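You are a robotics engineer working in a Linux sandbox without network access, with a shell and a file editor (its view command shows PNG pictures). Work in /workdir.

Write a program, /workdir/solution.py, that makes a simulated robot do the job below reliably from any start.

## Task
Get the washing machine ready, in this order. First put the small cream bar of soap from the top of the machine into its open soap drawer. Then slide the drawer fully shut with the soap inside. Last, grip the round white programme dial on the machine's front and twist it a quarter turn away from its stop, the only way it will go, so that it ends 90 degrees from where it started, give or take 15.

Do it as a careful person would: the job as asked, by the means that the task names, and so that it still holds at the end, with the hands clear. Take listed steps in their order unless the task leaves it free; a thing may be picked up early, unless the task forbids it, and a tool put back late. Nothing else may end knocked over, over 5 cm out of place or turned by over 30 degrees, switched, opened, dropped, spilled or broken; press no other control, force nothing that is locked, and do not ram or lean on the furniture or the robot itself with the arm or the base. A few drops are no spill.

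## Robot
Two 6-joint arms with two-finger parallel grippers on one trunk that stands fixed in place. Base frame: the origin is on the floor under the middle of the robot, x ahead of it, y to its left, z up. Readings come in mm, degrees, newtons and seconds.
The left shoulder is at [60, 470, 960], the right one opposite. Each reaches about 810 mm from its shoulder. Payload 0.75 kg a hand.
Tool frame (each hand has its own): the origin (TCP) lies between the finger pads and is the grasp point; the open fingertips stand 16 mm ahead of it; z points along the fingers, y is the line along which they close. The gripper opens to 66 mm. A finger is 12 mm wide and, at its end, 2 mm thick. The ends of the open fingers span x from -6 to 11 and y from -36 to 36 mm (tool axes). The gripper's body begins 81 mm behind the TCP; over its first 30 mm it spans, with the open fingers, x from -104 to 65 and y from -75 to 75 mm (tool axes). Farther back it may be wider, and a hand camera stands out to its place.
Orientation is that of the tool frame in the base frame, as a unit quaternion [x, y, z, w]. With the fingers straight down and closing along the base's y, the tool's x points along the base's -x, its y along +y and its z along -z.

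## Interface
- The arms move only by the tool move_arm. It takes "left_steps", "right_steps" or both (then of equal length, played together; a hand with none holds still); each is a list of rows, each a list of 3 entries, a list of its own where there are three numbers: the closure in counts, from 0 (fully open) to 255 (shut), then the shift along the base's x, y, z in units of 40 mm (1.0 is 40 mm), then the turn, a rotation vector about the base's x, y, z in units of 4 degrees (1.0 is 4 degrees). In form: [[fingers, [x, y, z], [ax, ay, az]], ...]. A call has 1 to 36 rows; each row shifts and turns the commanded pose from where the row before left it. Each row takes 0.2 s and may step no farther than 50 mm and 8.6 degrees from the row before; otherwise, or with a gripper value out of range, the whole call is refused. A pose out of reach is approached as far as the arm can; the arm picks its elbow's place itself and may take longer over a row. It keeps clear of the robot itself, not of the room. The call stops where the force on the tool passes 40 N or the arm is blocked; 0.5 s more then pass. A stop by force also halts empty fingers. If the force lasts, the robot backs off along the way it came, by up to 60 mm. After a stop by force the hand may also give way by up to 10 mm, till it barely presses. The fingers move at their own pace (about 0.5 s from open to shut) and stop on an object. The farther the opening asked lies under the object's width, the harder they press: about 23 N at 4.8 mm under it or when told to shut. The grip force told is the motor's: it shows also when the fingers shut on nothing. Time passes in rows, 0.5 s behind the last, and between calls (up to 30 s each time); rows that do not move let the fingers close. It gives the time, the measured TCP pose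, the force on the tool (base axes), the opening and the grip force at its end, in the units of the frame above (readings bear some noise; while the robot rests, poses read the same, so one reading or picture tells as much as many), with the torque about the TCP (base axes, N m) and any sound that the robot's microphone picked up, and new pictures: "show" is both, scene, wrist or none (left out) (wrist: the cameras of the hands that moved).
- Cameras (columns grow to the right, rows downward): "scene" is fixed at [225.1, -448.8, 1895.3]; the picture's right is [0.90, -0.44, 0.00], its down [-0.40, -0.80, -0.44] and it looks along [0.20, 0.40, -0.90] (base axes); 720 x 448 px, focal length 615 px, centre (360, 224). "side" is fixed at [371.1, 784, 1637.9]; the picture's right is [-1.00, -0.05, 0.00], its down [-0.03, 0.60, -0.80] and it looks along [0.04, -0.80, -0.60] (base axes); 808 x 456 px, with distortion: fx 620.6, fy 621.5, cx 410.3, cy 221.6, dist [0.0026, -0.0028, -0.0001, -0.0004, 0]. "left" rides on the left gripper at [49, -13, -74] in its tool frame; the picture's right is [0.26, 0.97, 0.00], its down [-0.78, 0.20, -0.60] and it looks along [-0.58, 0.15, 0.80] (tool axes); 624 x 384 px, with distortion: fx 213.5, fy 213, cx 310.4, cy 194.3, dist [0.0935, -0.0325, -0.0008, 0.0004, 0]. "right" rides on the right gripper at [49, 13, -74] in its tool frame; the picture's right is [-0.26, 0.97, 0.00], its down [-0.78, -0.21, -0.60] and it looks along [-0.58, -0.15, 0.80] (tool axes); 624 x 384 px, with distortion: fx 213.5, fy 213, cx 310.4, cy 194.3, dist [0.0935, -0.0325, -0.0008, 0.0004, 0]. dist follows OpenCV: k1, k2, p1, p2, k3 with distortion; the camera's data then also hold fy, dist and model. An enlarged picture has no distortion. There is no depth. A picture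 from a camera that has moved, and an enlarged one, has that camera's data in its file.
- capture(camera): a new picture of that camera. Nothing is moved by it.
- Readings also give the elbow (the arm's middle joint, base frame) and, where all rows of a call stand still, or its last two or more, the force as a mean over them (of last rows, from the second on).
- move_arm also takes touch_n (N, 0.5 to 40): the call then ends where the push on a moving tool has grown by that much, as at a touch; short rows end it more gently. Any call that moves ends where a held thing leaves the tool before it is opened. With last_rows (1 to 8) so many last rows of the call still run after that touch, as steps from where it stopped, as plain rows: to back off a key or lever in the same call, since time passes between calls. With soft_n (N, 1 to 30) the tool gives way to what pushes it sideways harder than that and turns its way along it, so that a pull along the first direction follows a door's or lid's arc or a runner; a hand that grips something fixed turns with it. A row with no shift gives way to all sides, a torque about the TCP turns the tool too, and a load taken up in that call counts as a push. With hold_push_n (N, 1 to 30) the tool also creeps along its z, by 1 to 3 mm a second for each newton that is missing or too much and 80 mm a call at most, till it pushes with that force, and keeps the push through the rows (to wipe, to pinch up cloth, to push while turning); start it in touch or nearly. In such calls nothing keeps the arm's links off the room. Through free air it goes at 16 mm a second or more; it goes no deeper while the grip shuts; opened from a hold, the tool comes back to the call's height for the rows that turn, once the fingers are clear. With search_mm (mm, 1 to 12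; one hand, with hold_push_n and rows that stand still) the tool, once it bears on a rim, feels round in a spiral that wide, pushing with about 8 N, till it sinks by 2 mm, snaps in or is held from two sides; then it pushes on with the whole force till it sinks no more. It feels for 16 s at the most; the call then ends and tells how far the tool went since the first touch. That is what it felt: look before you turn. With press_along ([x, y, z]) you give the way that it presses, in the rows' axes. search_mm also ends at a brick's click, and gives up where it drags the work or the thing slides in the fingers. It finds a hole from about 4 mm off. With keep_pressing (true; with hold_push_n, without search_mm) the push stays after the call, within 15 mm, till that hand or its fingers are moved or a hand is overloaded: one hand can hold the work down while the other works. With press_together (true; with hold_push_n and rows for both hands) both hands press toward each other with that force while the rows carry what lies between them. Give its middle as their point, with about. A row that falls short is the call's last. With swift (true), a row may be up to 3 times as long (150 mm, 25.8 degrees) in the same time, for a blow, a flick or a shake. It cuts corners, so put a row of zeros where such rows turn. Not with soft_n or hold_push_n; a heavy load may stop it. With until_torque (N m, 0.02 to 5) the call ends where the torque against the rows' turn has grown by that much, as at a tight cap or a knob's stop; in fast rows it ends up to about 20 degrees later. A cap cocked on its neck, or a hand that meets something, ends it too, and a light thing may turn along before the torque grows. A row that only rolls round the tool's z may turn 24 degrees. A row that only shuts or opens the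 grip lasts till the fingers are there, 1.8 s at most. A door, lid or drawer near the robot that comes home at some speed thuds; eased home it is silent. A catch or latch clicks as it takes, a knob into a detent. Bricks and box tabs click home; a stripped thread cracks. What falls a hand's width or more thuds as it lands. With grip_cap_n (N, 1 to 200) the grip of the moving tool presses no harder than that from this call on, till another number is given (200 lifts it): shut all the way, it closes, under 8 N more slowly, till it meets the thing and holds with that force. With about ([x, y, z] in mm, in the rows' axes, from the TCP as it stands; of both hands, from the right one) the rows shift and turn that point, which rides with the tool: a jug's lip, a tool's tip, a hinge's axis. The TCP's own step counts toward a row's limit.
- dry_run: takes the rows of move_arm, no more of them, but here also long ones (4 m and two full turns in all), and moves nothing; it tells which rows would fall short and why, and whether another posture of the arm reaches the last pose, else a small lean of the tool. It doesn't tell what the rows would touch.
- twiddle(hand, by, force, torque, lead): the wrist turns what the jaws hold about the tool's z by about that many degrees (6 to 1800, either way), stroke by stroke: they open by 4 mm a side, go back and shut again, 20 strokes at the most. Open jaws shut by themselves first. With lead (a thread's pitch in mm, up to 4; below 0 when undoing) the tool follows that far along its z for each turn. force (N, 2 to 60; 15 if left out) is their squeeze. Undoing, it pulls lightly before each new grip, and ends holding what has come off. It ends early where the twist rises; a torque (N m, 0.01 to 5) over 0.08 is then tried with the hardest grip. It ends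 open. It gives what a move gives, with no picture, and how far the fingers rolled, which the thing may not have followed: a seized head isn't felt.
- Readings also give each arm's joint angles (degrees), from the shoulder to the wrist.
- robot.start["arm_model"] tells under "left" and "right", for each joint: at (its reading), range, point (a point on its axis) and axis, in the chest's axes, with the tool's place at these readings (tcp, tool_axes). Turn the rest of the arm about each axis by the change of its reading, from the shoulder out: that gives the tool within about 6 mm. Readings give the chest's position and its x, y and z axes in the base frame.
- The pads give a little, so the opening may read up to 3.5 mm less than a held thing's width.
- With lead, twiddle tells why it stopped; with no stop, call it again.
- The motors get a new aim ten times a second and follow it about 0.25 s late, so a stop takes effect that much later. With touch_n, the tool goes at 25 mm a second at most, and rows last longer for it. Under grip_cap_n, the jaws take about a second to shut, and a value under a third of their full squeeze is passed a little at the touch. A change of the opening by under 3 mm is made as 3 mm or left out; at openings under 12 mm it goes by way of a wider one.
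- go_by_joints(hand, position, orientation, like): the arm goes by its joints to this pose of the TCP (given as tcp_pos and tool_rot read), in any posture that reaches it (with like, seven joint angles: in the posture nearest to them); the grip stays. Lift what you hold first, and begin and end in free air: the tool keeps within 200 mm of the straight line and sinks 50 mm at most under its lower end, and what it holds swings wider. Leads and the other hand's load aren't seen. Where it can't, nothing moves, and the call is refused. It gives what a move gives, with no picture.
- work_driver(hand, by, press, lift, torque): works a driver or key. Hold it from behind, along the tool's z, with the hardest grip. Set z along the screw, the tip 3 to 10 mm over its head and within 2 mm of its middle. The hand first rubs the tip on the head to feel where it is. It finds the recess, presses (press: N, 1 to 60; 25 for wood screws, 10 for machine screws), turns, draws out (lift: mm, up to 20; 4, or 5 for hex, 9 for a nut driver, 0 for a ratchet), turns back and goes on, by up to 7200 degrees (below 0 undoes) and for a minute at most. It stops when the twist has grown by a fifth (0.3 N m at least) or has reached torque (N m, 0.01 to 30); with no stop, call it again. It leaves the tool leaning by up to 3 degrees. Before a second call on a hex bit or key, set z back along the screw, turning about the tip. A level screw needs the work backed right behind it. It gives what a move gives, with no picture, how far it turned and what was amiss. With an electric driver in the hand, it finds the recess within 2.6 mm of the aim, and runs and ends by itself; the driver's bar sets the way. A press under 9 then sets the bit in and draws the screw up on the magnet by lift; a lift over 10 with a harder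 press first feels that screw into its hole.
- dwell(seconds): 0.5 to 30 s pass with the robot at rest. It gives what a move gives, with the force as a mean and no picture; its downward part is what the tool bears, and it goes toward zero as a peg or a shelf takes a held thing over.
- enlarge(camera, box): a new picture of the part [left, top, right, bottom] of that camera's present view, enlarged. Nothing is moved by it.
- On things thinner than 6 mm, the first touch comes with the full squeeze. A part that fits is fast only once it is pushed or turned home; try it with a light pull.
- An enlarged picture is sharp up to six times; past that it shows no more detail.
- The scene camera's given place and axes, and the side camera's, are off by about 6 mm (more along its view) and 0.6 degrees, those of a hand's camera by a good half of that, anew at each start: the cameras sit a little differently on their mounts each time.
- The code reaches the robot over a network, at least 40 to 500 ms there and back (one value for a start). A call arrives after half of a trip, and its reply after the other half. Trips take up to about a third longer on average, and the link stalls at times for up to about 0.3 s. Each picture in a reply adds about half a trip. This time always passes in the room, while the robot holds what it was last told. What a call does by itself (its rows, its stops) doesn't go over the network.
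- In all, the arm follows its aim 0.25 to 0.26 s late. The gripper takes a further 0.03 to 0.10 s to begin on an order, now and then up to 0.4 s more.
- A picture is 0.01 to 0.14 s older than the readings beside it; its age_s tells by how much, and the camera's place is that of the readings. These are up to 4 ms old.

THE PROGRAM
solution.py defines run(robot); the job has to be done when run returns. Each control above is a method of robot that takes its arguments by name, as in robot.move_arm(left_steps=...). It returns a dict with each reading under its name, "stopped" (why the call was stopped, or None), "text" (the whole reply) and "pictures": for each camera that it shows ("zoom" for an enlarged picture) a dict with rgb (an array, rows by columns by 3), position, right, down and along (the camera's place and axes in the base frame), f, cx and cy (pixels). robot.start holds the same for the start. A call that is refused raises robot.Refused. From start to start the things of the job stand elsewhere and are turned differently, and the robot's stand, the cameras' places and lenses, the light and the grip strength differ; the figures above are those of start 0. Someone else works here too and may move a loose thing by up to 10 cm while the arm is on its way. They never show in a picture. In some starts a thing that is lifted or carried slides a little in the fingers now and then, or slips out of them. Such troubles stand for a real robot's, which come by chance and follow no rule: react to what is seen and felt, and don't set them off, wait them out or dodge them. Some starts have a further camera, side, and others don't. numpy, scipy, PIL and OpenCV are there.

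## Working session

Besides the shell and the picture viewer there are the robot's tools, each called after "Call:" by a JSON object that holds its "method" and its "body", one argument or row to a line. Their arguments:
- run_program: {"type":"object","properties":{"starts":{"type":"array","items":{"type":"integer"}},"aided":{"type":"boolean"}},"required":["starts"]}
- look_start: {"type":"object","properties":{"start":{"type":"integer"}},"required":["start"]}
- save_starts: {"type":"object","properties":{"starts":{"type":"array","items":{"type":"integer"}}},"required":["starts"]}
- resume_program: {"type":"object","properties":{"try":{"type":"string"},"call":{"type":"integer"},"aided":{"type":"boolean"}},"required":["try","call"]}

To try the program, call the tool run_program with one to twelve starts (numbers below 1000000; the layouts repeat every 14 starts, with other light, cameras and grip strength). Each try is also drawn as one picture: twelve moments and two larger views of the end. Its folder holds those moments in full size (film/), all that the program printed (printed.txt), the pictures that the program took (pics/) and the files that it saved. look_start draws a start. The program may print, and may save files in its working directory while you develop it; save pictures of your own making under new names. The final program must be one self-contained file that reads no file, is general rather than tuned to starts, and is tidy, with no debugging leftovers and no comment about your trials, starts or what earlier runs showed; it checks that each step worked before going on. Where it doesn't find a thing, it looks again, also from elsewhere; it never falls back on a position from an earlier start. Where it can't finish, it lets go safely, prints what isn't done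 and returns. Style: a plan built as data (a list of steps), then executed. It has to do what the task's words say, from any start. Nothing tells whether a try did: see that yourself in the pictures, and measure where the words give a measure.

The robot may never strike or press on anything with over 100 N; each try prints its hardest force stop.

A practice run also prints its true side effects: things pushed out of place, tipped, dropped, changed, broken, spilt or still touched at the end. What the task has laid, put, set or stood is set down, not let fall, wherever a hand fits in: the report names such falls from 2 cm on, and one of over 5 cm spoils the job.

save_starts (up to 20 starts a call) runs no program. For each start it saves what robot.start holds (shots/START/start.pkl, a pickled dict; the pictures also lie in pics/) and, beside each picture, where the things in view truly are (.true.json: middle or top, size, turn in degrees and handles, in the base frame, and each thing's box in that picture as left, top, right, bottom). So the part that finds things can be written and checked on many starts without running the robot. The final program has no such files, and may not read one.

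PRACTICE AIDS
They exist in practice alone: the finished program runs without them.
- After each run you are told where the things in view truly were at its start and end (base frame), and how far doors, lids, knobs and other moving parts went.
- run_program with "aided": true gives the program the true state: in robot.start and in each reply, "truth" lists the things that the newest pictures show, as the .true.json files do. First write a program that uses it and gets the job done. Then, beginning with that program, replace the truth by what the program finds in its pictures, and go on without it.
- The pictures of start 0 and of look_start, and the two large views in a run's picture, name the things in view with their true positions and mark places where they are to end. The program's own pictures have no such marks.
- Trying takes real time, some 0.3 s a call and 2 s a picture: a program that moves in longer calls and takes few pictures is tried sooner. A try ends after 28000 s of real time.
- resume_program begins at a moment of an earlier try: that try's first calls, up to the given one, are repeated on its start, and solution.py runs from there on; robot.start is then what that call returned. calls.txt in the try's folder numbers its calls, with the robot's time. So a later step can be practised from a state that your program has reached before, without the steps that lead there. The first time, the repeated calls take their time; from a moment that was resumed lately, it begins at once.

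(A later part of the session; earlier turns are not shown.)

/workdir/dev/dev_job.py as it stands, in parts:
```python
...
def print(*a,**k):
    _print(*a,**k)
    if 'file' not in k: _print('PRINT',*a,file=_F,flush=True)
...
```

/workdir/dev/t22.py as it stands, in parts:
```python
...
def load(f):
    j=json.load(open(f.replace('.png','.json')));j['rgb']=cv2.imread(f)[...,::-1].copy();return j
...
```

```bash
cd /workdir/dev && python3 - <<'E'
import pickle,numpy as np
R=pickle.load(open('t34_0.pkl','rb'))+pickle.load(open('t34_1.pkl','rb'))
for r in sorted(R,key=lambda r:r[2]):
    a=r[4]['a']
    if a[1]<=.42 or a[2]>5 or a[3]>2.5:
        print(r[0],r[1],r[2],'ref %.2f'%r[3],' | '.join('%s %.0f %.2f %.0f %.0f'%(k,*v) for k,v in r[4].items()))
E
```

```text
021_start157 14 see_dial ref 0.74 a 35 0.65 2 4 | b 36 0.70 2 1 | w1.4 40 0.73 2 0 | w2 42 0.74 3 0 | loc 41 0.73 3 0 | w1.4r20 40 0.73 2 0
035_start1006 14 see_dial ref 0.68 a 28 0.55 4 5 | b 28 0.56 4 5 | w1.4 39 0.66 2 1 | w2 40 0.65 2 2 | loc 34 0.61 2 2 | w1.4r20 34 0.61 2 2
021_start122 14 see_dial ref 0.57 a 42 0.74 2 3 | b 42 0.75 2 3 | w1.4 45 0.75 2 2 | w2 46 0.75 2 2 | loc 45 0.75 2 2 | w1.4r20 45 0.75 2 2
044_start265 19 see_dial ref 0.67 a 39 0.68 1 4 | b 39 0.68 1 4 | w1.4 40 0.70 1 1 | w2 41 0.69 1 3 | loc 43 0.74 1 1 | w1.4r20 40 0.69 1 3
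021_start103 6 see_hold1 ref 0.72 a 2 0.32 25 5 | b 2 0.32 25 4 | w1.4 3 0.32 15 6 | w2 -1 0.32 73 3 | loc 4 0.33 25 4 | w1.4r20 3 0.32 25 5
021_start115 6 see_hold1 ref 0.88 a 0 0.31 33 3 | b 2 0.32 25 5 | w1.4 3 0.32 27 3 | w2 91 0.77 2 0 | loc 4 0.32 28 2 | w1.4r20 -3 0.29 24 6
021_start127 9 see_hold1 ref 0.92 a 1 0.33 16 2 | b -4 0.29 14 5 | w1.4 4 0.33 17 1 | w2 17 0.39 36 8 | loc 6 0.34 16 2 | w1.4r20 1 0.32 12 6
035_start107 25 see_hold1 ref 0.53 a 23 0.44 8 2 | b 10 0.36 26 6 | w1.4 7 0.34 26 6 | w2 10 0.35 23 6 | loc 39 0.52 1 0 | w1.4r20 7 0.34 26 6
036_start1000 6 see_hold1 ref 0.78 a 3 0.32 19 1 | b 5 0.33 15 2 | w1.4 14 0.38 56 2 | w2 17 0.38 58 0 | loc 7 0.34 16 1 | w1.4r20 13 0.37 56 2
036_start2013 6 see_hold1 ref 0.83 a -6 0.28 22 3 | b -7 0.28 12 3 | w1.4 3 0.36 53 6 | w2 -5 0.28 17 7 | loc 0 0.31 25 4 | w1.4r20 -8 0.27 18 6
036_start2015 18 see_hold1 ref 0.77 a -5 0.29 28 2 | b -3 0.30 28 4 | w1.4 7 0.35 53 2 | w2 14 0.39 59 14 | loc 2 0.32 30 4 | w1.4r20 17 0.39 59 1
044_start265 11 see_hold1 ref 0.83 a -8 0.27 13 5 | b 2 0.33 27 3 | w1.4 69 0.67 1 0 | w2 16 0.41 39 12 | loc -3 0.30 15 7 | w1.4r20 -3 0.29 14 7
044_start3001 19 see_hold1 ref 0.81 a -14 0.24 13 4 | b -17 0.23 15 5 | w1.4 65 0.65 2 0 | w2 18 0.41 54 8 | loc -13 0.25 14 7 | w1.4r20 -11 0.26 28 9
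021_start159 12 see_hold1 ref 0.89 a 16 0.40 58 2 | b 10 0.36 37 1 | w1.4 23 0.41 60 2 | w2 22 0.40 65 3 | loc 23 0.41 60 2 | w1.4r20 15 0.38 51 5
036_start159 11 see_hold1 ref 0.83 a -4 0.31 17 6 | b -13 0.26 21 8 | w1.4 7 0.37 48 7 | w2 20 0.42 55 7 | loc 1 0.32 19 6 | w1.4r20 -3 0.32 52 2
044_start1000 6 see_hold1 ref 0.77 a 2 0.32 19 4 | b 3 0.32 19 4 | w1.4 6 0.34 21 8 | w2 12 0.37 56 2 | loc 4 0.33 19 10 | w1.4r20 5 0.33 21 8
035_start2013 8 shut_drawer2 ref 0.76 a 53 0.79 7 1 | b 52 0.78 7 2 | w1.4 53 0.78 7 2 | w2 54 0.78 7 2 | loc 53 0.78 7 2 | w1.4r20 53 0.78 7 2
036_start1000 11 shut_drawer2 ref 0.70 a 47 0.74 6 1 | b 47 0.74 6 1 | w1.4 47 0.74 6 1 | w2 47 0.73 6 1 | loc 48 0.75 5 1 | w1.4r20 47 0.73 6 1
038_start1003 11 shut_drawer2 ref 0.69 a 40 0.70 6 1 | b 38 0.69 1 0 | w1.4 41 0.70 2 1 | w2 41 0.69 1 0 | loc 42 0.70 6 1 | w1.4r20 40 0.69 1 0
038_start3001 29 shut_drawer2 ref 0.62 a 16 0.54 14 3 | b 20 0.62 2 0 | w1.4 16 0.52 12 1 | w2 6 0.38 9 3 | loc 24 0.67 6 1 | w1.4r20 15 0.51 13 2
038_start3001 28 shut_drawer2 ref 0.66 a 38 0.66 5 2 | b 36 0.65 1 0 | w1.4 39 0.67 6 2 | w2 37 0.66 1 0 | loc 39 0.67 6 2 | w1.4r20 36 0.65 2 1
021_start157 9 soap_in_drawer ref 0.77 a 29 0.47 24 4 | b 29 0.47 24 4 | w1.4 31 0.48 24 4 | w2 15 0.39 38 0 | loc 32 0.48 24 4 | w1.4r20 21 0.43 26 7
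036_start107 9 soap_in_drawer ref 0.64 a 44 0.57 7 0 | b 54 0.64 1 0 | w1.4 43 0.56 8 0 | w2 31 0.48 21 0 | loc 55 0.64 1 0 | w1.4r20 12 0.41 36 8
044_start1000 9 soap_in_drawer ref 0.71 a 41 0.57 7 1 | b 61 0.69 2 1 | w1.4 66 0.70 2 0 | w2 68 0.70 1 0 | loc 66 0.70 2 0 | w1.4r20 46 0.57 7 1
036_start2015 6 soap_in_drawer ref 0.68 a 83 0.82 7 0 | b 83 0.82 7 0 | w1.4 84 0.82 7 0 | w2 62 0.67 2 0 | loc 84 0.82 7 0 | w1.4r20 62 0.67 2 0
038_start1003 9 soap_in_drawer ref 0.63 a 11 0.37 18 1 | b 51 0.62 1 0 | w1.4 53 0.62 1 0 | w2 54 0.63 2 0 | loc 13 0.38 18 1 | w1.4r20 15 0.40 27 8
044_start265 14 soap_in_drawer ref 0.79 a 17 0.41 28 5 | b 18 0.41 28 5 | w1.4 74 0.78 1 0 | w2 77 0.79 1 0 | loc 18 0.41 27 5 | w1.4r20 18 0.41 27 7
021_start119 12 turn_dial ref 0.75 a 55 0.74 6 1 | b 54 0.73 4 2 | w1.4 56 0.75 6 1 | w2 58 0.75 2 0 | loc 57 0.76 6 1 | w1.4r20 56 0.74 2 0
021_start127 15 turn_dial ref 0.72 a 50 0.68 6 1 | b 50 0.68 6 1 | w1.4 54 0.74 2 1 | w2 55 0.74 2 1 | loc 54 0.73 2 1 | w1.4r20 50 0.68 6 1
```

```bash
cd /workdir/dev; ls; cat mk.sh; wc -l p*.py; cat p0_head.py p1_fit.py
```

```text
FP.json
FX.pkl
MP.json
X.pkl
base.py
build.sh
calib.py
cams.pkl
data.py
dev_job.py
dev_log.py
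drawer_set.pkl
extra_set.pkl
final_022.py
final_030.py
final_037.py
final_045.py
harness.py
ims.pkl
lg.sh
lib.py
loc_set.pkl
mk.sh
p0_head.py
p1_fit.py
p2_models.py
p3_arm.py
p4_see.py
p5_hand.py
p6_job.py
scenecams.pkl
show.py
sm.sh
t1.py
t10.py
t11.py
t12.py
t13.py
t14.py
t15.py
t16.py
t17.py
t18.py
t19.py
t2.py
t20.py
t21.py
t22.py
t23.py
t24.py
t25.py
t26.py
t27.py
t28.py
t29.pkl
t29.py
t3.py
t30.py
t31.py
t32.py
t33.py
t34.py
t34_0.pkl
t34_1.pkl
t35.py
t4.py
t5.py
t6.py
t7.py
t8.py
t9.py
util.py
x1.py
x2.py
x3.py
x4.py
#!/bin/bash
cd /workdir/dev; ./build.sh p0_head.py p1_fit.py p2_models.py p3_arm.py p4_see.py p5_hand.py p6_job.py "$@"
python3 -c "import runpy,os;os.chdir('/tmp');runpy.run_path('/workdir/solution.py')"
   14 p0_head.py
  254 p1_fit.py
  145 p2_models.py
  183 p3_arm.py
  201 p4_see.py
   95 p5_hand.py
  495 p6_job.py
 1387 total
"""Gets a washing machine ready: soap into its drawer, drawer shut, programme dial turned by a quarter.

The right arm does the work. Outlines of the machine and the soap are fitted to the pictures; that gives their places
and, before each touch, the hand's true pose. PLAN, at the end, lists the steps and the check for each.
"""
from collections import Counter
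from functools import cached_property
from typing import Callable, NamedTuple

import cv2
import numpy as np
from scipy.spatial.transform import Rotation


# ---------------------------------------------------------------- geometry

def turn(degrees):
    """Rotation matrix (or matrices) of a rotation vector in degrees."""
    return Rotation.from_rotvec(np.array(degrees, float), degrees=True).as_matrix()


def turn_of(matrix):
    return Rotation.from_matrix(matrix).as_rotvec(degrees=True)


def frame(position=(0, 0, 0), axes=np.eye(3)):
    """Homogeneous pose(s) from a position and a rotation matrix."""
    position, axes = np.asarray(position, float), np.asarray(axes, float)
    pose = np.zeros(np.broadcast_shapes(position.shape[:-1], axes.shape[:-2]) + (4, 4))
    pose[..., :3, :3], pose[..., :3, 3], pose[..., 3, 3] = axes, position, 1.0
    return pose


def nudge(x):
    """Pose(s) from six numbers: a shift in mm and a rotation vector in degrees."""
    x = np.asarray(x, float)
    return frame(x[..., :3], turn(x[..., 3:6]))


def apply(pose, points):
    return np.asarray(points, float) @ np.swapaxes(pose[..., :3, :3], -1, -2) + (
        pose[..., None, :3, 3] if np.ndim(points) > 1 else pose[..., :3, 3])


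def unit(v):
    v = np.asarray(v, float)
    return v / np.maximum(np.linalg.norm(v, axis=-1, keepdims=True), 1e-9)


def wrap(angle, period=360.0):
    return (angle + period / 2) % period - period / 2


def behind_boxes(eye, points, boxes):
    """Which points are hidden from the eye by axis-aligned boxes (low, high)."""
    hidden = np.zeros(len(points), bool)
    way = points - eye
    way = np.where(np.abs(way) < 1e-9, 1e-9, way)
    for low, high in boxes:
        a, b = (np.array(low) - eye) / way, (np.array(high) - eye) / way
        enter, leave = np.minimum(a, b).max(1), np.maximum(a, b).min(1)
        hidden |= (enter < leave) & (leave > 0) & (enter < 1)
    return hidden


# ---------------------------------------------------------------- pictures

class View:
    """A picture, its lens and the pose of its camera. Its edges are those of one shade: white or blue."""

    BINS = 12

    def __init__(self, picture, shade="white", masked=None):
        self.shade = shade
        self.picture, self.rgb = picture, np.ascontiguousarray(picture["rgb"])
        self.height, self.width = self.rgb.shape[:2]
        self.pose = frame(picture["position"], np.column_stack([picture[k] for k in ("right", "down", "along")]))
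        self.focal = np.array([picture["f"], picture.get("fy", picture["f"])], float)
        self.centre = np.array([picture["cx"], picture["cy"]], float) - 0.5
        self.dist = np.array(picture.get("dist", np.zeros(5)), float)
        self.masked = np.zeros((self.height, self.width), bool) if masked is None else masked

    @cached_property
    def blue(self):
        """The same picture with edges between blue and yellow: cream stands out from white there, and shadows don't."""
        return View(self.picture, "blue", self.masked)

    def pixels(self, points):
        """Pixels of points given in the camera's frame; far outside if it can't see them."""
        xy = points[..., :2] / np.maximum(points[..., 2:], 1e-3)
        r2 = (xy ** 2).sum(-1, keepdims=True)
        if self.dist.any():
            k1, k2, p1, p2, k3 = self.dist[:5]
            x, y, s = xy[..., :1], xy[..., 1:], np.minimum(r2, 3.0)
            xy = xy * (1 + s * (k1 + s * (k2 + s * k3))) + np.concatenate(
                [2 * p1 * x * y + p2 * (s + 2 * x * x), p1 * (s + 2 * y * y) + 2 * p2 * x * y], -1)
        return np.where((points[..., 2:] > 5) & (r2 < 9), xy * self.focal + self.centre, -1e4)

    def project(self, points, pose=None):
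        return self.pixels(apply(np.linalg.inv(self.pose if pose is None else pose), points))

    def rays(self, pixels):
        """Directions in the camera's frame."""
        lens = np.array([[self.focal[0], 0, self.centre[0]], [0, self.focal[1], self.centre[1]], [0, 0, 1]])
        xy = cv2.undistortPoints(np.asarray(pixels, float).reshape(-1, 1, 2), lens, self.dist)[:, 0]
        return np.column_stack([xy, np.ones(len(xy))])

    def on_plane(self, pixels, axis, value, pose=None):
        pose = self.pose if pose is None else pose
        ways = self.rays(pixels) @ pose[:3, :3].T
        return pose[:3, 3] + ways * ((value - pose[axis, 3]) / ways[:, axis])[:, None]

    def index(self, pixels, margin=2):
        """Rows, columns and usability of pixels."""
        u, v = np.rint(pixels[..., 0]).astype(int), np.rint(pixels[..., 1]).astype(int)
        inside = (u >= margin) & (u < self.width - margin) & (v >= margin) & (v < self.height - margin)
        u, v = np.where(inside, u, 0), np.where(inside, v, 0)
        return v, u, inside & ~self.masked[v, u]

    def glare(self, pixels):
        """The share of the usable ones among these pixels that lie in overexposed white."""
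        rows, columns, usable = self.index(pixels)
        white = cv2.erode(self.rgb.min(2), np.ones((5, 5), np.uint8)) > 240
        return (white[rows, columns] & usable).sum() / max(usable.sum(), 1)

    @cached_property
    def slope(self):
        """Gradient of the shade, in units of its noise."""
        rgb = self.rgb.astype(np.float32)
        if self.shade == "white":
            shade = cv2.GaussianBlur(np.log(rgb @ np.float32([0.15, 0.3, 0.55]) + 25), (0, 0), 0.8)
        else:
            shade = cv2.GaussianBlur(np.log(rgb + 25) @ np.float32([-0.75, -0.25, 1]), (0, 0), 1.2)
        slope = np.dstack([cv2.Scharr(shade, cv2.CV_32F, 1, 0), cv2.Scharr(shade, cv2.CV_32F, 0, 1)]) / 32
        return slope / max(float(np.percentile(np.linalg.norm(slope, axis=2), 35)), 0.0015)

    @cached_property
    def edge_distance(self):
        """For each direction, the distance to the nearest edge that runs that way."""
        gx, gy = (np.clip(self.slope[..., k] * 50, -3e4, 3e4).astype(np.int16) for k in (0, 1))
        edges = cv2.Canny(gx, gy, 130, 230, L2gradient=True) > 0
        _, labels, stats, _ = cv2.connectedComponentsWithStats(edges.astype(np.uint8))
        edges &= (stats[:, cv2.CC_STAT_AREA] >= 8)[labels] & ~self.masked
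        angle = np.degrees(np.arctan2(self.slope[..., 1], self.slope[..., 0]))
        return np.stack([
            cv2.distanceTransform((~(edges & (np.abs(wrap(angle - k * 180 / self.BINS, 180)) < 17))).astype(np.uint8),
                                  cv2.DIST_L2, 3) for k in range(self.BINS)]).clip(0, 200)


def sample(image, pixels):
    pixels = np.asarray(pixels, np.float32)
    return cv2.remap(image, pixels[..., 0], pixels[..., 1], cv2.INTER_LINEAR, borderMode=cv2.BORDER_REPLICATE)


# ---------------------------------------------------------------- fitting outlines to pictures

def line(a, b, bright=(0, 0, 0), pitch=8.0):
    """Samples of an edge. Each row: point, direction, and the side that is brighter (zero if unknown)."""
    a, b = np.array(a, float), np.array(b, float)
    count = max(2, int(round(np.linalg.norm(b - a) / pitch)))
    points = a + (b - a) * ((np.arange(count) + 0.5) / count)[:, None]
    return np.stack([points, np.tile(unit(b - a), (count, 1)), np.tile(np.array(bright, float), (count, 1))], 1)


def loop(corners, inward=0, trim=0.0, pitch=8.0):
    """Samples of a polygon's sides; inward is 1 if its inside is brighter, -1 if darker."""
    corners = np.array(corners, float)
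    return np.concatenate([
        line(a + unit(b - a) * trim, b - unit(b - a) * trim, inward * unit(corners.mean(0) - (a + b) / 2), pitch)
        for a, b in zip(corners, np.roll(corners, -1, 0))])


def ring(middle, axis, radius, inward=0, count=36):
    """Samples of a circle round one of the frame's axes."""
    angle = np.arange(count) * 2 * np.pi / count
    out = np.roll(np.column_stack([0 * angle, np.cos(angle), np.sin(angle)]), axis, 1)
    return np.stack([middle + radius * out, np.cross(np.eye(3)[axis], out), -inward * out], 1)


def trace(view, outline, poses):
    """Pixels and image normals of an outline for pose(s) of it in the camera's frame."""
    here = view.pixels(apply(poses, outline[:, 0]))
    way = unit(view.pixels(apply(poses, outline[:, 0] + 0.5 * outline[:, 1])) - here)
    return here, np.stack([-way[..., 1], way[..., 0]], -1)


def resemblance(view, outline, poses, reach):
    """How near the outline lies to edges of its own direction, from 0 to 1, for each pose."""
    here, normal = trace(view, outline, poses)
    v, u, usable = view.index(here)
    bins = np.rint(np.arctan2(normal[..., 1], normal[..., 0]) / np.pi * view.BINS).astype(int) % view.BINS
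    near = np.exp(-0.5 * (view.edge_distance[bins, v, u] / reach) ** 2)
    return np.where(usable, near, 0.3).mean(-1)


def match(view, outline, pose, reach):
    """For each sample, the nearest good edge across it: pixel, normal and weight."""
    here, normal = trace(view, outline, pose)
    side = ((view.pixels(apply(pose, outline[:, 0] + 0.5 * outline[:, 2])) - here) * normal).sum(1)
    steps = np.arange(-reach - 1, reach + 1.01, 0.5)
    probes = here[:, None] + normal[:, None] * steps[:, None]
    slope = sample(view.slope, probes)
    across = (slope * normal[:, None]).sum(2)
    across = np.where((np.abs(side) > 1e-6)[:, None], across * np.sign(side)[:, None], np.abs(across))
    before, peak, after = across[:, :-2], across[:, 1:-1], across[:, 2:]
    good = (peak >= before) & (peak > after) & (peak > 2.2) & (peak > 0.85 * np.linalg.norm(slope[:, 1:-1], axis=2))
    good &= view.index(probes[:, 1:-1])[2]
    strength = np.where(good, np.abs(peak) / (np.abs(peak) + 6), 0)
    rows, best = np.arange(len(here)), (strength * np.exp(-0.5 * (steps[1:-1] / (0.7 * reach)) ** 2)).argmax(1)
    a, b, c = before[rows, best], peak[rows, best], after[rows, best]
    offset = steps[1:-1][best] + 0.25 * np.clip((a - c) / np.minimum(a - 2 * b + c, -1e-6), -1, 1)
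    return here + normal * offset[:, None], normal, strength[rows, best]


class Fit(NamedTuple):
    x: np.ndarray
    pose: np.ndarray
    support: float
    count: int
    merit: float


def settle(view, outline_for, pose_of, x, spread, reaches):
    """Draws an outline onto the edges near it. pose_of(x) is its pose in the camera's frame; x ~ N(0, spread)."""
    x, spread = np.array(x, float), np.array(spread, float)
    outline = outline_for(pose_of(x))
    if len(outline) < 6:
        return Fit(x, pose_of(x), 0.0, 0, -np.inf)
    probes = np.vstack([np.zeros(len(x)), np.diag(spread * 1e-3)])
    for reach in reaches:
        edge, normal, weight = match(view, outline, pose_of(x), reach)
        for _ in range(3):
            miss = ((view.pixels(apply(pose_of(x + probes), outline[:, 0])) - edge) * normal).sum(-1)
            slopes = (miss[1:] - miss[0]).T * 1e3
            firm = 0.5 * weight / (1 + (miss[0] / max(0.35 * reach, 0.8)) ** 2) ** 2
            x = x - spread * np.linalg.solve(slopes.T @ (slopes * firm[:, None]) + np.eye(len(x)),
                                             slopes.T @ (miss[0] * firm) + x / spread)
    pose = pose_of(x)
    outline = outline_for(pose)
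    if len(outline) < 6:
        return Fit(x, pose, 0.0, 0, -np.inf)
    here = trace(view, outline, pose)[0]
    edge, _, weight = match(view, outline, pose, reaches[-1])
    usable = view.index(here)[2]
    hits = (usable * (weight > 0) * np.exp(-(((edge - here) ** 2).sum(1) / reaches[-1] ** 2))).sum()
    merit = hits - 0.3 * usable.sum() - 0.5 * ((x / spread) ** 2).sum()
    return Fit(x, pose, hits / max(usable.sum(), 1), int(usable.sum()), merit)


def search(view, outline_for, pose_of, spread, reach, groups=None, tries=8, fine=1.5):
    """The best fit of an outline: rough guesses are ranked, and the best few are settled.

    The guesses come in groups, each of which shows the camera about the same outline."""
    spread = np.array(spread, float)
    if groups is None:
        groups = [np.vstack([0 * spread, np.random.default_rng(0).normal(size=(3000, len(spread))) * spread])]
    scores = []
    for guesses in groups:
        outline = outline_for(pose_of(guesses.mean(0)))
        outline = outline[::max(1, len(outline) // 130)]
        for part in np.array_split(guesses, 1 + len(guesses) // 2000):
            scores.append(resemblance(view, outline, pose_of(part), 0.6 * reach) if len(outline) else 0 * part[:, 0])
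    reaches = np.r_[np.geomspace(max(reach, fine), fine, 6), fine]
    best = np.concatenate(groups)[np.argsort(-np.concatenate(scores))[:tries]]
    fits = [settle(view, outline_for, pose_of, guess, spread, reaches) for guess in best]
    return max(fits, key=lambda fit: fit.merit)
```

```bash
cd /workdir/dev; cat p2_models.py p3_arm.py
```

```text
# ---------------------------------------------------------------- shapes
# Machine frame: origin on the floor under the dial's pivot, x into the machine, y to the left, z up (mm).

TOP_Z, TOP_DEPTH, TOP_Y = 850.0, 590.0, (-304.5, 295.0)
RIM_Z, FLOOR_Z = 816.0, 741.0
TRAY_WALLS = ((94.7, 98.5, 816.3), (135.8, 139.4, 814.5), (179.7, 183.3, 814.5), (265.7, 269.5, 816.3))
WIDE_BAY_Y = (TRAY_WALLS[2][1], TRAY_WALLS[3][0])
PANEL_Y, PANEL_Z, PANEL_THICK, TRAY_FRONT = (79.5, 289.3), (733.3, 824.3), 18.2, 22.3
HANDLE_Y, HANDLE_Z, HANDLE_OUT = (124.3, 245.8), 767.0, 26.6
DIAL_Z, DIAL_OUT, DIAL_RADIUS = 776.0, 21.0, 20.5
SOAP_HALF = np.array([37.5, 24.0, 10.0])
CUP_RADIUS, CUP_HEIGHT = 37.0, 110.0
FULL_GAP = 66.0


def drawer_front_outline(slide):
    front, back, low, high = -slide, PANEL_THICK - slide, *PANEL_Z
    (right, left), lip = PANEL_Y, -slide - HANDLE_OUT
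    parts = [line([front, right + 6, high], [front, left - 6, high], (1, 0, 0)),
             line([back, right + 6, high], [back, left - 6, high], (-1, 0, 0)),
             line([front, right + 6, low], [front, left - 6, low], (0, 0, 1), 12),
             line([lip, HANDLE_Y[0] + 3, HANDLE_Z], [lip, HANDLE_Y[1] - 3, HANDLE_Z], (1, 0, 0), 5),
             line([front, HANDLE_Y[0] + 3, HANDLE_Z], [front, HANDLE_Y[1] - 3, HANDLE_Z], (-1, 0, 0), 5)]
    for y, handle_y, inward in zip(PANEL_Y, HANDLE_Y, (1, -1)):
        parts += [line([front + 4, y, high], [back - 4, y, high], (0, inward, 0), 3),
                  line([front, y, high - 8], [front, y, low + 8]), line([back, y, high - 8], [back, y, low + 8]),
                  line([lip + 3, handle_y, HANDLE_Z], [front - 3, handle_y, HANDLE_Z], (0, inward, 0), 5)]
    if slide > 50:
        wall = TRAY_FRONT - slide
        parts.append(line([wall, TRAY_WALLS[0][0] + 12, RIM_Z], [wall, TRAY_WALLS[3][1] - 12, RIM_Z], (-1, 0, 0)))
    return np.concatenate(parts)


def tray_outline(slide):
    """The tray's long walls, which look the same wherever the drawer stands."""
    if slide < 50:
        return np.zeros((0, 3, 3))
    return np.concatenate([line([TRAY_FRONT - slide + 12, y, z], [15, y, z], (0, inward, 0))
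                           for a, b, z in TRAY_WALLS for y, inward in ((a, 1), (b, -1))])


def dial_outline():
    return ring([-DIAL_OUT, 0, DIAL_Z], 0, DIAL_RADIUS, -1)


def body_outline():
    (right, left), z = TOP_Y, TOP_Z - 1.7
    display = [[-0.7, y, h] for y, h in ((-279, 781.7), (-130.6, 781.7), (-130.6, 811.6), (-279, 811.6))]
    return np.concatenate([
        line([0.8, right + 8, z], [0.8, left - 8, z], pitch=12),
        line([8, left, z], [TOP_DEPTH - 8, left, z], (0, -1, 0), 20),
        line([8, right, z], [TOP_DEPTH - 8, right, z], (0, 1, 0), 20),
        line([TOP_DEPTH, right + 8, z], [TOP_DEPTH, left - 8, z], (-1, 0, 0), 30),
        line([-0.7, 73.2, 733], [-0.7, 73.2, 819]), loop(display, -1, 2), dial_outline()])


def fixed_outline(slide):
    return np.concatenate([body_outline(), tray_outline(slide)])


def machine_boxes(slide):
    """The machine's solid parts, a little shrunk, for telling what is hidden."""
    panel = np.array([[-slide, PANEL_THICK - slide], PANEL_Y, PANEL_Z]).T
    handle = np.array([[-slide - HANDLE_OUT, -slide], HANDLE_Y, [HANDLE_Z - 20.6, HANDLE_Z]]).T
    boxes = [([2.3, TOP_Y[0] + 1.5, 830], [TOP_DEPTH - 1.5, TOP_Y[1] - 1.5, TOP_Z - 2.2]),
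             ([3.3, TOP_Y[0] + 2.5, 0], [TOP_DEPTH - 2.5, 72, 830]),
             (panel[0] + 0.6, panel[1] - 0.6),
             (handle[0] + 0.6, handle[1] - [0, 0.6, 0.6]),
             ([TRAY_FRONT - slide, TRAY_WALLS[0][0], FLOOR_Z - 3], [30, TRAY_WALLS[3][1], FLOOR_Z - 0.6]),
             ([0.6 - DIAL_OUT, -17, DIAL_Z - 17], [0, 17, DIAL_Z + 17])]
    return boxes + [([TRAY_FRONT - slide, a + 0.3, FLOOR_Z], [30, b - 0.3, z - 0.6]) for a, b, z in TRAY_WALLS]


def machine_in_view(slide, outline=None):
    """A function that gives the samples of the machine that a camera can see."""
    outline = np.concatenate([fixed_outline(slide), drawer_front_outline(slide)]) if outline is None else outline
    boxes = machine_boxes(slide)
    return lambda pose: outline[~behind_boxes(np.linalg.inv(pose)[:3, 3], outline[:, 0], boxes)]


def soap_silhouette(pose):
    """Samples of the soap's silhouette, for its pose in the camera's frame."""
    eye, parts, inset = np.linalg.inv(pose)[:3, 3], [], SOAP_HALF - 0.5
    for along in range(3):
        i, j = (along + 1) % 3, (along + 2) % 3
        for si in (-1, 1):
            for sj in (-1, 1):
                if (si * eye[i] > SOAP_HALF[i]) != (sj * eye[j] > SOAP_HALF[j]):
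                    outward, half = np.zeros(3), np.zeros(3)
                    outward[[i, j]], half[along] = (si, sj), SOAP_HALF[along] - 3.5
                    middle = outward * inset
                    foreshortened = np.linalg.norm(np.cross(unit(half), unit(middle - eye)))
                    parts.append(line(middle - half, middle + half, unit(outward), 2.5 / max(foreshortened, 0.1)))
    return np.concatenate(parts) if parts else np.zeros((0, 3, 3))


def soap_corners():
    return np.array([[x, y, z] for x in (-1, 1) for y in (-1, 1) for z in (-1, 1)]) * SOAP_HALF


def finger_outline(gap):
    """Edges of both fingers that the hand's camera sees against the background (tool frame)."""
    parts, half = [], gap / 2 + 0.6
    for s in (1, -1):
        tip, shoulder = np.array([8.0, s * (half + 2.4), 16]), np.array([18.1, s * (half + 22.8), -33])
        pad, root = np.array([-1.9, s * half, 16]), np.array([-25.5, s * (half + 6.4), -50])
        parts += [line(tip + 0.03 * (shoulder - tip), tip + 0.55 * (shoulder - tip), (1, 0.5 * s, 0), 2),
                  line(pad + 0.04 * (root - pad), pad + 0.8 * (root - pad), (-0.1, -s, 0), 3),
                  line([7, s * half, 16], pad + [1, 0, 0], (0, -s, 0.5), 1.3)]
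    return np.concatenate(parts)


def cover(view, points, *pixels):
    """The pixels inside the hull of some points, given in the camera's frame, and of further pixels."""
    points[:, 2] = np.maximum(points[:, 2], 0.36 * np.linalg.norm(points[:, :2], axis=1))
    mask = np.zeros((view.height, view.width), np.uint8)
    cv2.fillConvexPoly(mask, cv2.convexHull(np.vstack([view.pixels(points), *pixels]).astype(np.int32)), 1)
    return cv2.dilate(mask, np.ones((5, 5), np.uint8)) > 0


def finger_mask(view, mount, gap):
    """The pixels that the fingers may cover."""
    corners = np.array([(10, -1, 17), (10, 4, 17), (-3, -1, 17), (-3, 4, 17),
                        (22, 1, -33), (22, 25, -33), (-20, 1, -33), (-20, 25, -33),
                        (22, 3, -45), (22, 28, -45), (-27, 3, -58), (0, 28, -58)]) + [0, gap / 2, 0]
    return np.any([cover(view, apply(np.linalg.inv(mount), corners * [1, side, 1]), [column, view.height])
                   for side, column in ((1, view.width), (-1, 0))], 0)


# Balls that hold the hand and what it grips: x, y, z and radius (tool frame).
HAND_BALLS = np.array([(3, 33, 5, 13), (3, -33, 5, 13), (0, 42, -42, 26), (0, -42, -42, 26), (0, 56, -98, 28),
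                       (0, -56, -98, 28), (0, 0, -100, 42), (-82, 0, -103, 36), (46, 10, -90, 28), (0, 0, -150, 46),
                       (0, 0, -200, 52), (-10, 0, 15, 30), (-32, 0, 36, 30)], float)


def clearance(pose, obstacles):
    """The least distance between the hand and the things that stand on the machine."""
    if not len(obstacles):
        return np.inf
    balls = apply(pose, HAND_BALLS[:, :3])
    beside = np.linalg.norm(balls[:, None, :2] - obstacles[:, :2], axis=2) - obstacles[:, 2]
    above = np.maximum(balls[:, 2:] - TOP_Z - CUP_HEIGHT - 10, 0)
    return float((np.hypot(np.maximum(beside, 0), above) - HAND_BALLS[:, 3:]).min())


# ---------------------------------------------------------------- the arm

class Trouble(Exception):
    """A step can't be done as planned."""


def lean(heading, pitch, roll=0.0, spin=0.0):
    """Tool axes: fingers down, pitched forward along a heading, rolled about it, and spun about themselves."""
    return (turn([0, 0, heading]) @ turn([roll, 0, 0]) @ turn([0, -pitch, 0]) @ np.diag([-1.0, 1, -1])
            @ turn([0, 0, spin]))


def blend(a, b, share):
    """The pose that lies a share of the way from a to b."""
    return frame(a[:3, 3] + share * (b[:3, 3] - a[:3, 3]), turn(share * turn_of(b[:3, :3] @ a[:3, :3].T)) @ a[:3, :3])


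def apart(a, b):
    return np.linalg.norm(a[:3, 3] - b[:3, 3]), np.linalg.norm(turn_of(a[:3, :3] @ b[:3, :3].T))


class Arm:
    """One arm. Its joints stick within a band round their aim, so each aim leads its joint by that band."""

    BAND = np.array([0.2, 1.3, 0.5, 0.25, 0.3, 0.25])

    def __init__(self, robot, side):
        self.robot, self.side, self.reply, self.closure = robot, side, robot.start, 0
        model = robot.start["arm_model"][side]
        self.used = [k for k, axis in enumerate(model["axis"]) if np.any(axis)]
        chest = frame(robot.start["chest position"], np.array(robot.start["chest axes"], float).T)
        self.axes = unit(np.array(model["axis"], float)[self.used]) @ chest[:3, :3].T
        self.points = apply(chest, np.array(model["point"], float)[self.used])
        self.rest, self.range = np.array(model["at"], float)[self.used], np.array(model["range"], float)[self.used]
        self.rest_pose = chest @ frame(model["tcp"], Rotation.from_matrix(np.array(model["tool_axes"]).T).as_matrix())
        self.shoulder = self.points[1]
        self.wrist_back = float(np.linalg.norm(self.rest_pose[:3, 3] - self.points[4]))
        self.aim, self.band = self.joints, self.BAND.copy()
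        plumb = frame(self.read_pose[:3, 3], lean(0, 0))
        if apart(plumb, self.read_pose)[1] < 4:
            self.aim = self.solve(plumb, self.joints)
        self.middle, self.way = np.zeros(6), np.zeros(6)

    def reading(self, name):
        return np.array(self.reply[f"{self.side}_{name}"], float)

    @property
    def joints(self):
        return self.reading("joint angles")[self.used]

    @property
    def read_pose(self):
        return frame(self.reading("tcp_pos"), Rotation.from_quat(self.reading("tool_rot")).as_matrix())

    @property
    def gap(self):
        return float(self.reading("finger_gap"))

    def chain(self, joints):
        """The tool's pose and its Jacobian (mm and degrees per degree)."""
        pose, axes, points = np.eye(4), [], []
        for axis, point, rotation in zip(self.axes, self.points, turn(self.axes * (joints - self.rest)[:, None])):
            axes.append(pose[:3, :3] @ axis)
            points.append(apply(pose, point))
            pose = pose @ frame(point - rotation @ point, rotation)
        pose = pose @ self.rest_pose
        return pose, np.vstack([np.radians(np.cross(axes, pose[:3, 3] - np.array(points))).T, np.array(axes).T])

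    def solve(self, pose, seed):
        """Joint angles for a pose, near the seed; None if there are none."""
        joints, scale = np.array(seed, float), np.array([1, 1, 1, 4, 4, 4.0])
        for _ in range(60):
            now, jacobian = self.chain(joints)
            miss = np.r_[pose[:3, 3] - now[:3, 3], turn_of(pose[:3, :3] @ now[:3, :3].T)] * scale
            if np.abs(miss).max() < 0.02:
                return joints
            jacobian = jacobian * scale[:, None]
            step = np.linalg.solve(jacobian.T @ jacobian + 1e-3 * np.eye(6), jacobian.T @ miss)
            joints += step * min(1.0, 20 / np.abs(step).max())
            joints[2] = max(joints[2], 15.0)
        return None

    def posture(self, pose):
        """The elbow-up posture for a pose with the wrist bent its usual way, or None."""
        wrist = pose[:3, 3] - self.wrist_back * pose[:3, 2] - self.shoulder
        bearing = np.degrees(np.arctan2(wrist[1], wrist[0])) * np.sign(self.axes[0][2])
        for swivel in (0, -70, 70):
            joints = self.solve(pose, [bearing, 20, 90, swivel, 50, 0])
            if joints is not None:
                if joints[4] < 0:
                    joints[3:] = joints[3] + 180, -joints[4], joints[5] + 180
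                joints[3:] = wrap(joints[3:])
                return joints if self.allows(joints) else None
        return None

    def allows(self, joints, margin=4.0):
        return bool(np.all((joints > self.range[:, 0] + margin) & (joints < self.range[:, 1] - margin)))

    def stretch(self, pose):
        """Distance from the shoulder to the wrist."""
        return float(np.linalg.norm(pose[:3, 3] - self.wrist_back * pose[:3, 2] - self.shoulder))

    def send(self, rows, **options):
        self.reply = self.robot.move_arm(**{f"{self.side}_steps": rows}, **options)
        return self.reply

    def wait(self, rows=1):
        self.send([[self.closure, [0, 0, 0], [0, 0, 0]]] * rows)

    def set_gap(self, gap):
        self.closure = int(np.clip(round(255 * (1 - gap / FULL_GAP)), 0, 255))
        self.wait(3)

    def inch(self, shift):
        """Moves the aim by one short shift in the base frame."""
        self.send([[self.closure, (shift / 40).tolist(), [0, 0, 0]]])
        if self.reply["stopped"]:
            self.restart_aim()
        else:
            self.aim = self.solve(frame(shift) @ self.chain(self.aim)[0], self.aim)
        return self.reply

    def relax(self):
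        """Takes the aim back to where the joints have got to, so that the hand stops pressing."""
        self.drive([self.joints], touching=True)

    def restart_aim(self):
        self.aim, self.middle, self.way = self.joints, np.zeros(6), np.zeros(6)

    def rows_between(self, a, b, speed):
        """Rows that take the aim from joint angles a to b, and the aim after each."""
        far, turned = apart(self.chain(a)[0], self.chain(b)[0])
        count = int(max(1, np.ceil(far / (0.2 * speed)), np.ceil(max(turned, np.abs(b - a).max()) / 6)))
        while True:
            aims = [a + (b - a) * k / count for k in range(count + 1)]
            poses = [self.chain(aim)[0] for aim in aims]
            steps = [(q[:3, 3] - p[:3, 3], turn_of(q[:3, :3] @ p[:3, :3].T)) for p, q in zip(poses, poses[1:])]
            if all(np.linalg.norm(shift) < 48 and np.linalg.norm(twist) < 8.4 for shift, twist in steps):
                return [([self.closure, (shift / 40).tolist(), (twist / 4).tolist()], aim)
                        for (shift, twist), aim in zip(steps, aims[1:])]
            count += 1

    def drive(self, postures, speed=120.0, touching=False, **options):
        """Goes through postures, straight in the joints. Returns why it was stopped, or None."""
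        here, aim, rows = self.joints, self.aim, []
        before, way = here, np.zeros(6)
        for there in postures:
            way = np.where(np.abs(there - here) > 0.12, np.sign(there - here), 0)
            held = np.clip(aim - here, self.middle - 0.6 * self.band, self.middle + 0.6 * self.band)
            lead = np.where(way != 0, self.middle + way * self.band, held)
            if np.abs(there - here).max() < 12 and np.abs(here + lead - aim).max() > 0.3:
                rows += self.rows_between(aim, here + lead, 240)
                aim = here + lead
            rows += self.rows_between(aim, there + lead, speed)
            if there is not postures[-1]:
                before = there
            here, aim = there, there + lead
        rows.append(([self.closure, [0, 0, 0], [0, 0, 0]], aim))
        for k in range(0, len(rows), 36):
            self.send([row for row, _ in rows[k:k + 36]], **options)
            self.aim = rows[k:k + 36][-1][1]
            stopped = self.reply["stopped"] or next((key for key in self.reply if "out of reach" in key), None)
            if stopped:
                self.restart_aim()
                return stopped
        if touching:
            self.way = np.zeros(6)
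        else:
            self.learn(before, way)
        return None

    def learn(self, before, way):
        """Moves each joint's band so that it explains where the joint came to rest."""
        lag, moved = self.aim - self.joints, (self.joints - before) * way > 0.15
        edge = self.middle + way * self.band
        outside = (lag - edge) * way > 0
        reversed_ = (self.way == -way) & (np.abs(self.joints - before) < 10) & (moved | outside)
        wider = np.where(reversed_, 0.25 * (lag - edge) * way, 0)
        self.band = np.clip(self.band + wider, 0.7 * self.BAND, 1.5 * self.BAND)
        self.middle = np.where(moved | outside, lag - way * self.band, self.middle).clip(-4, 4)
        self.way = np.where(moved, way, self.way)
```

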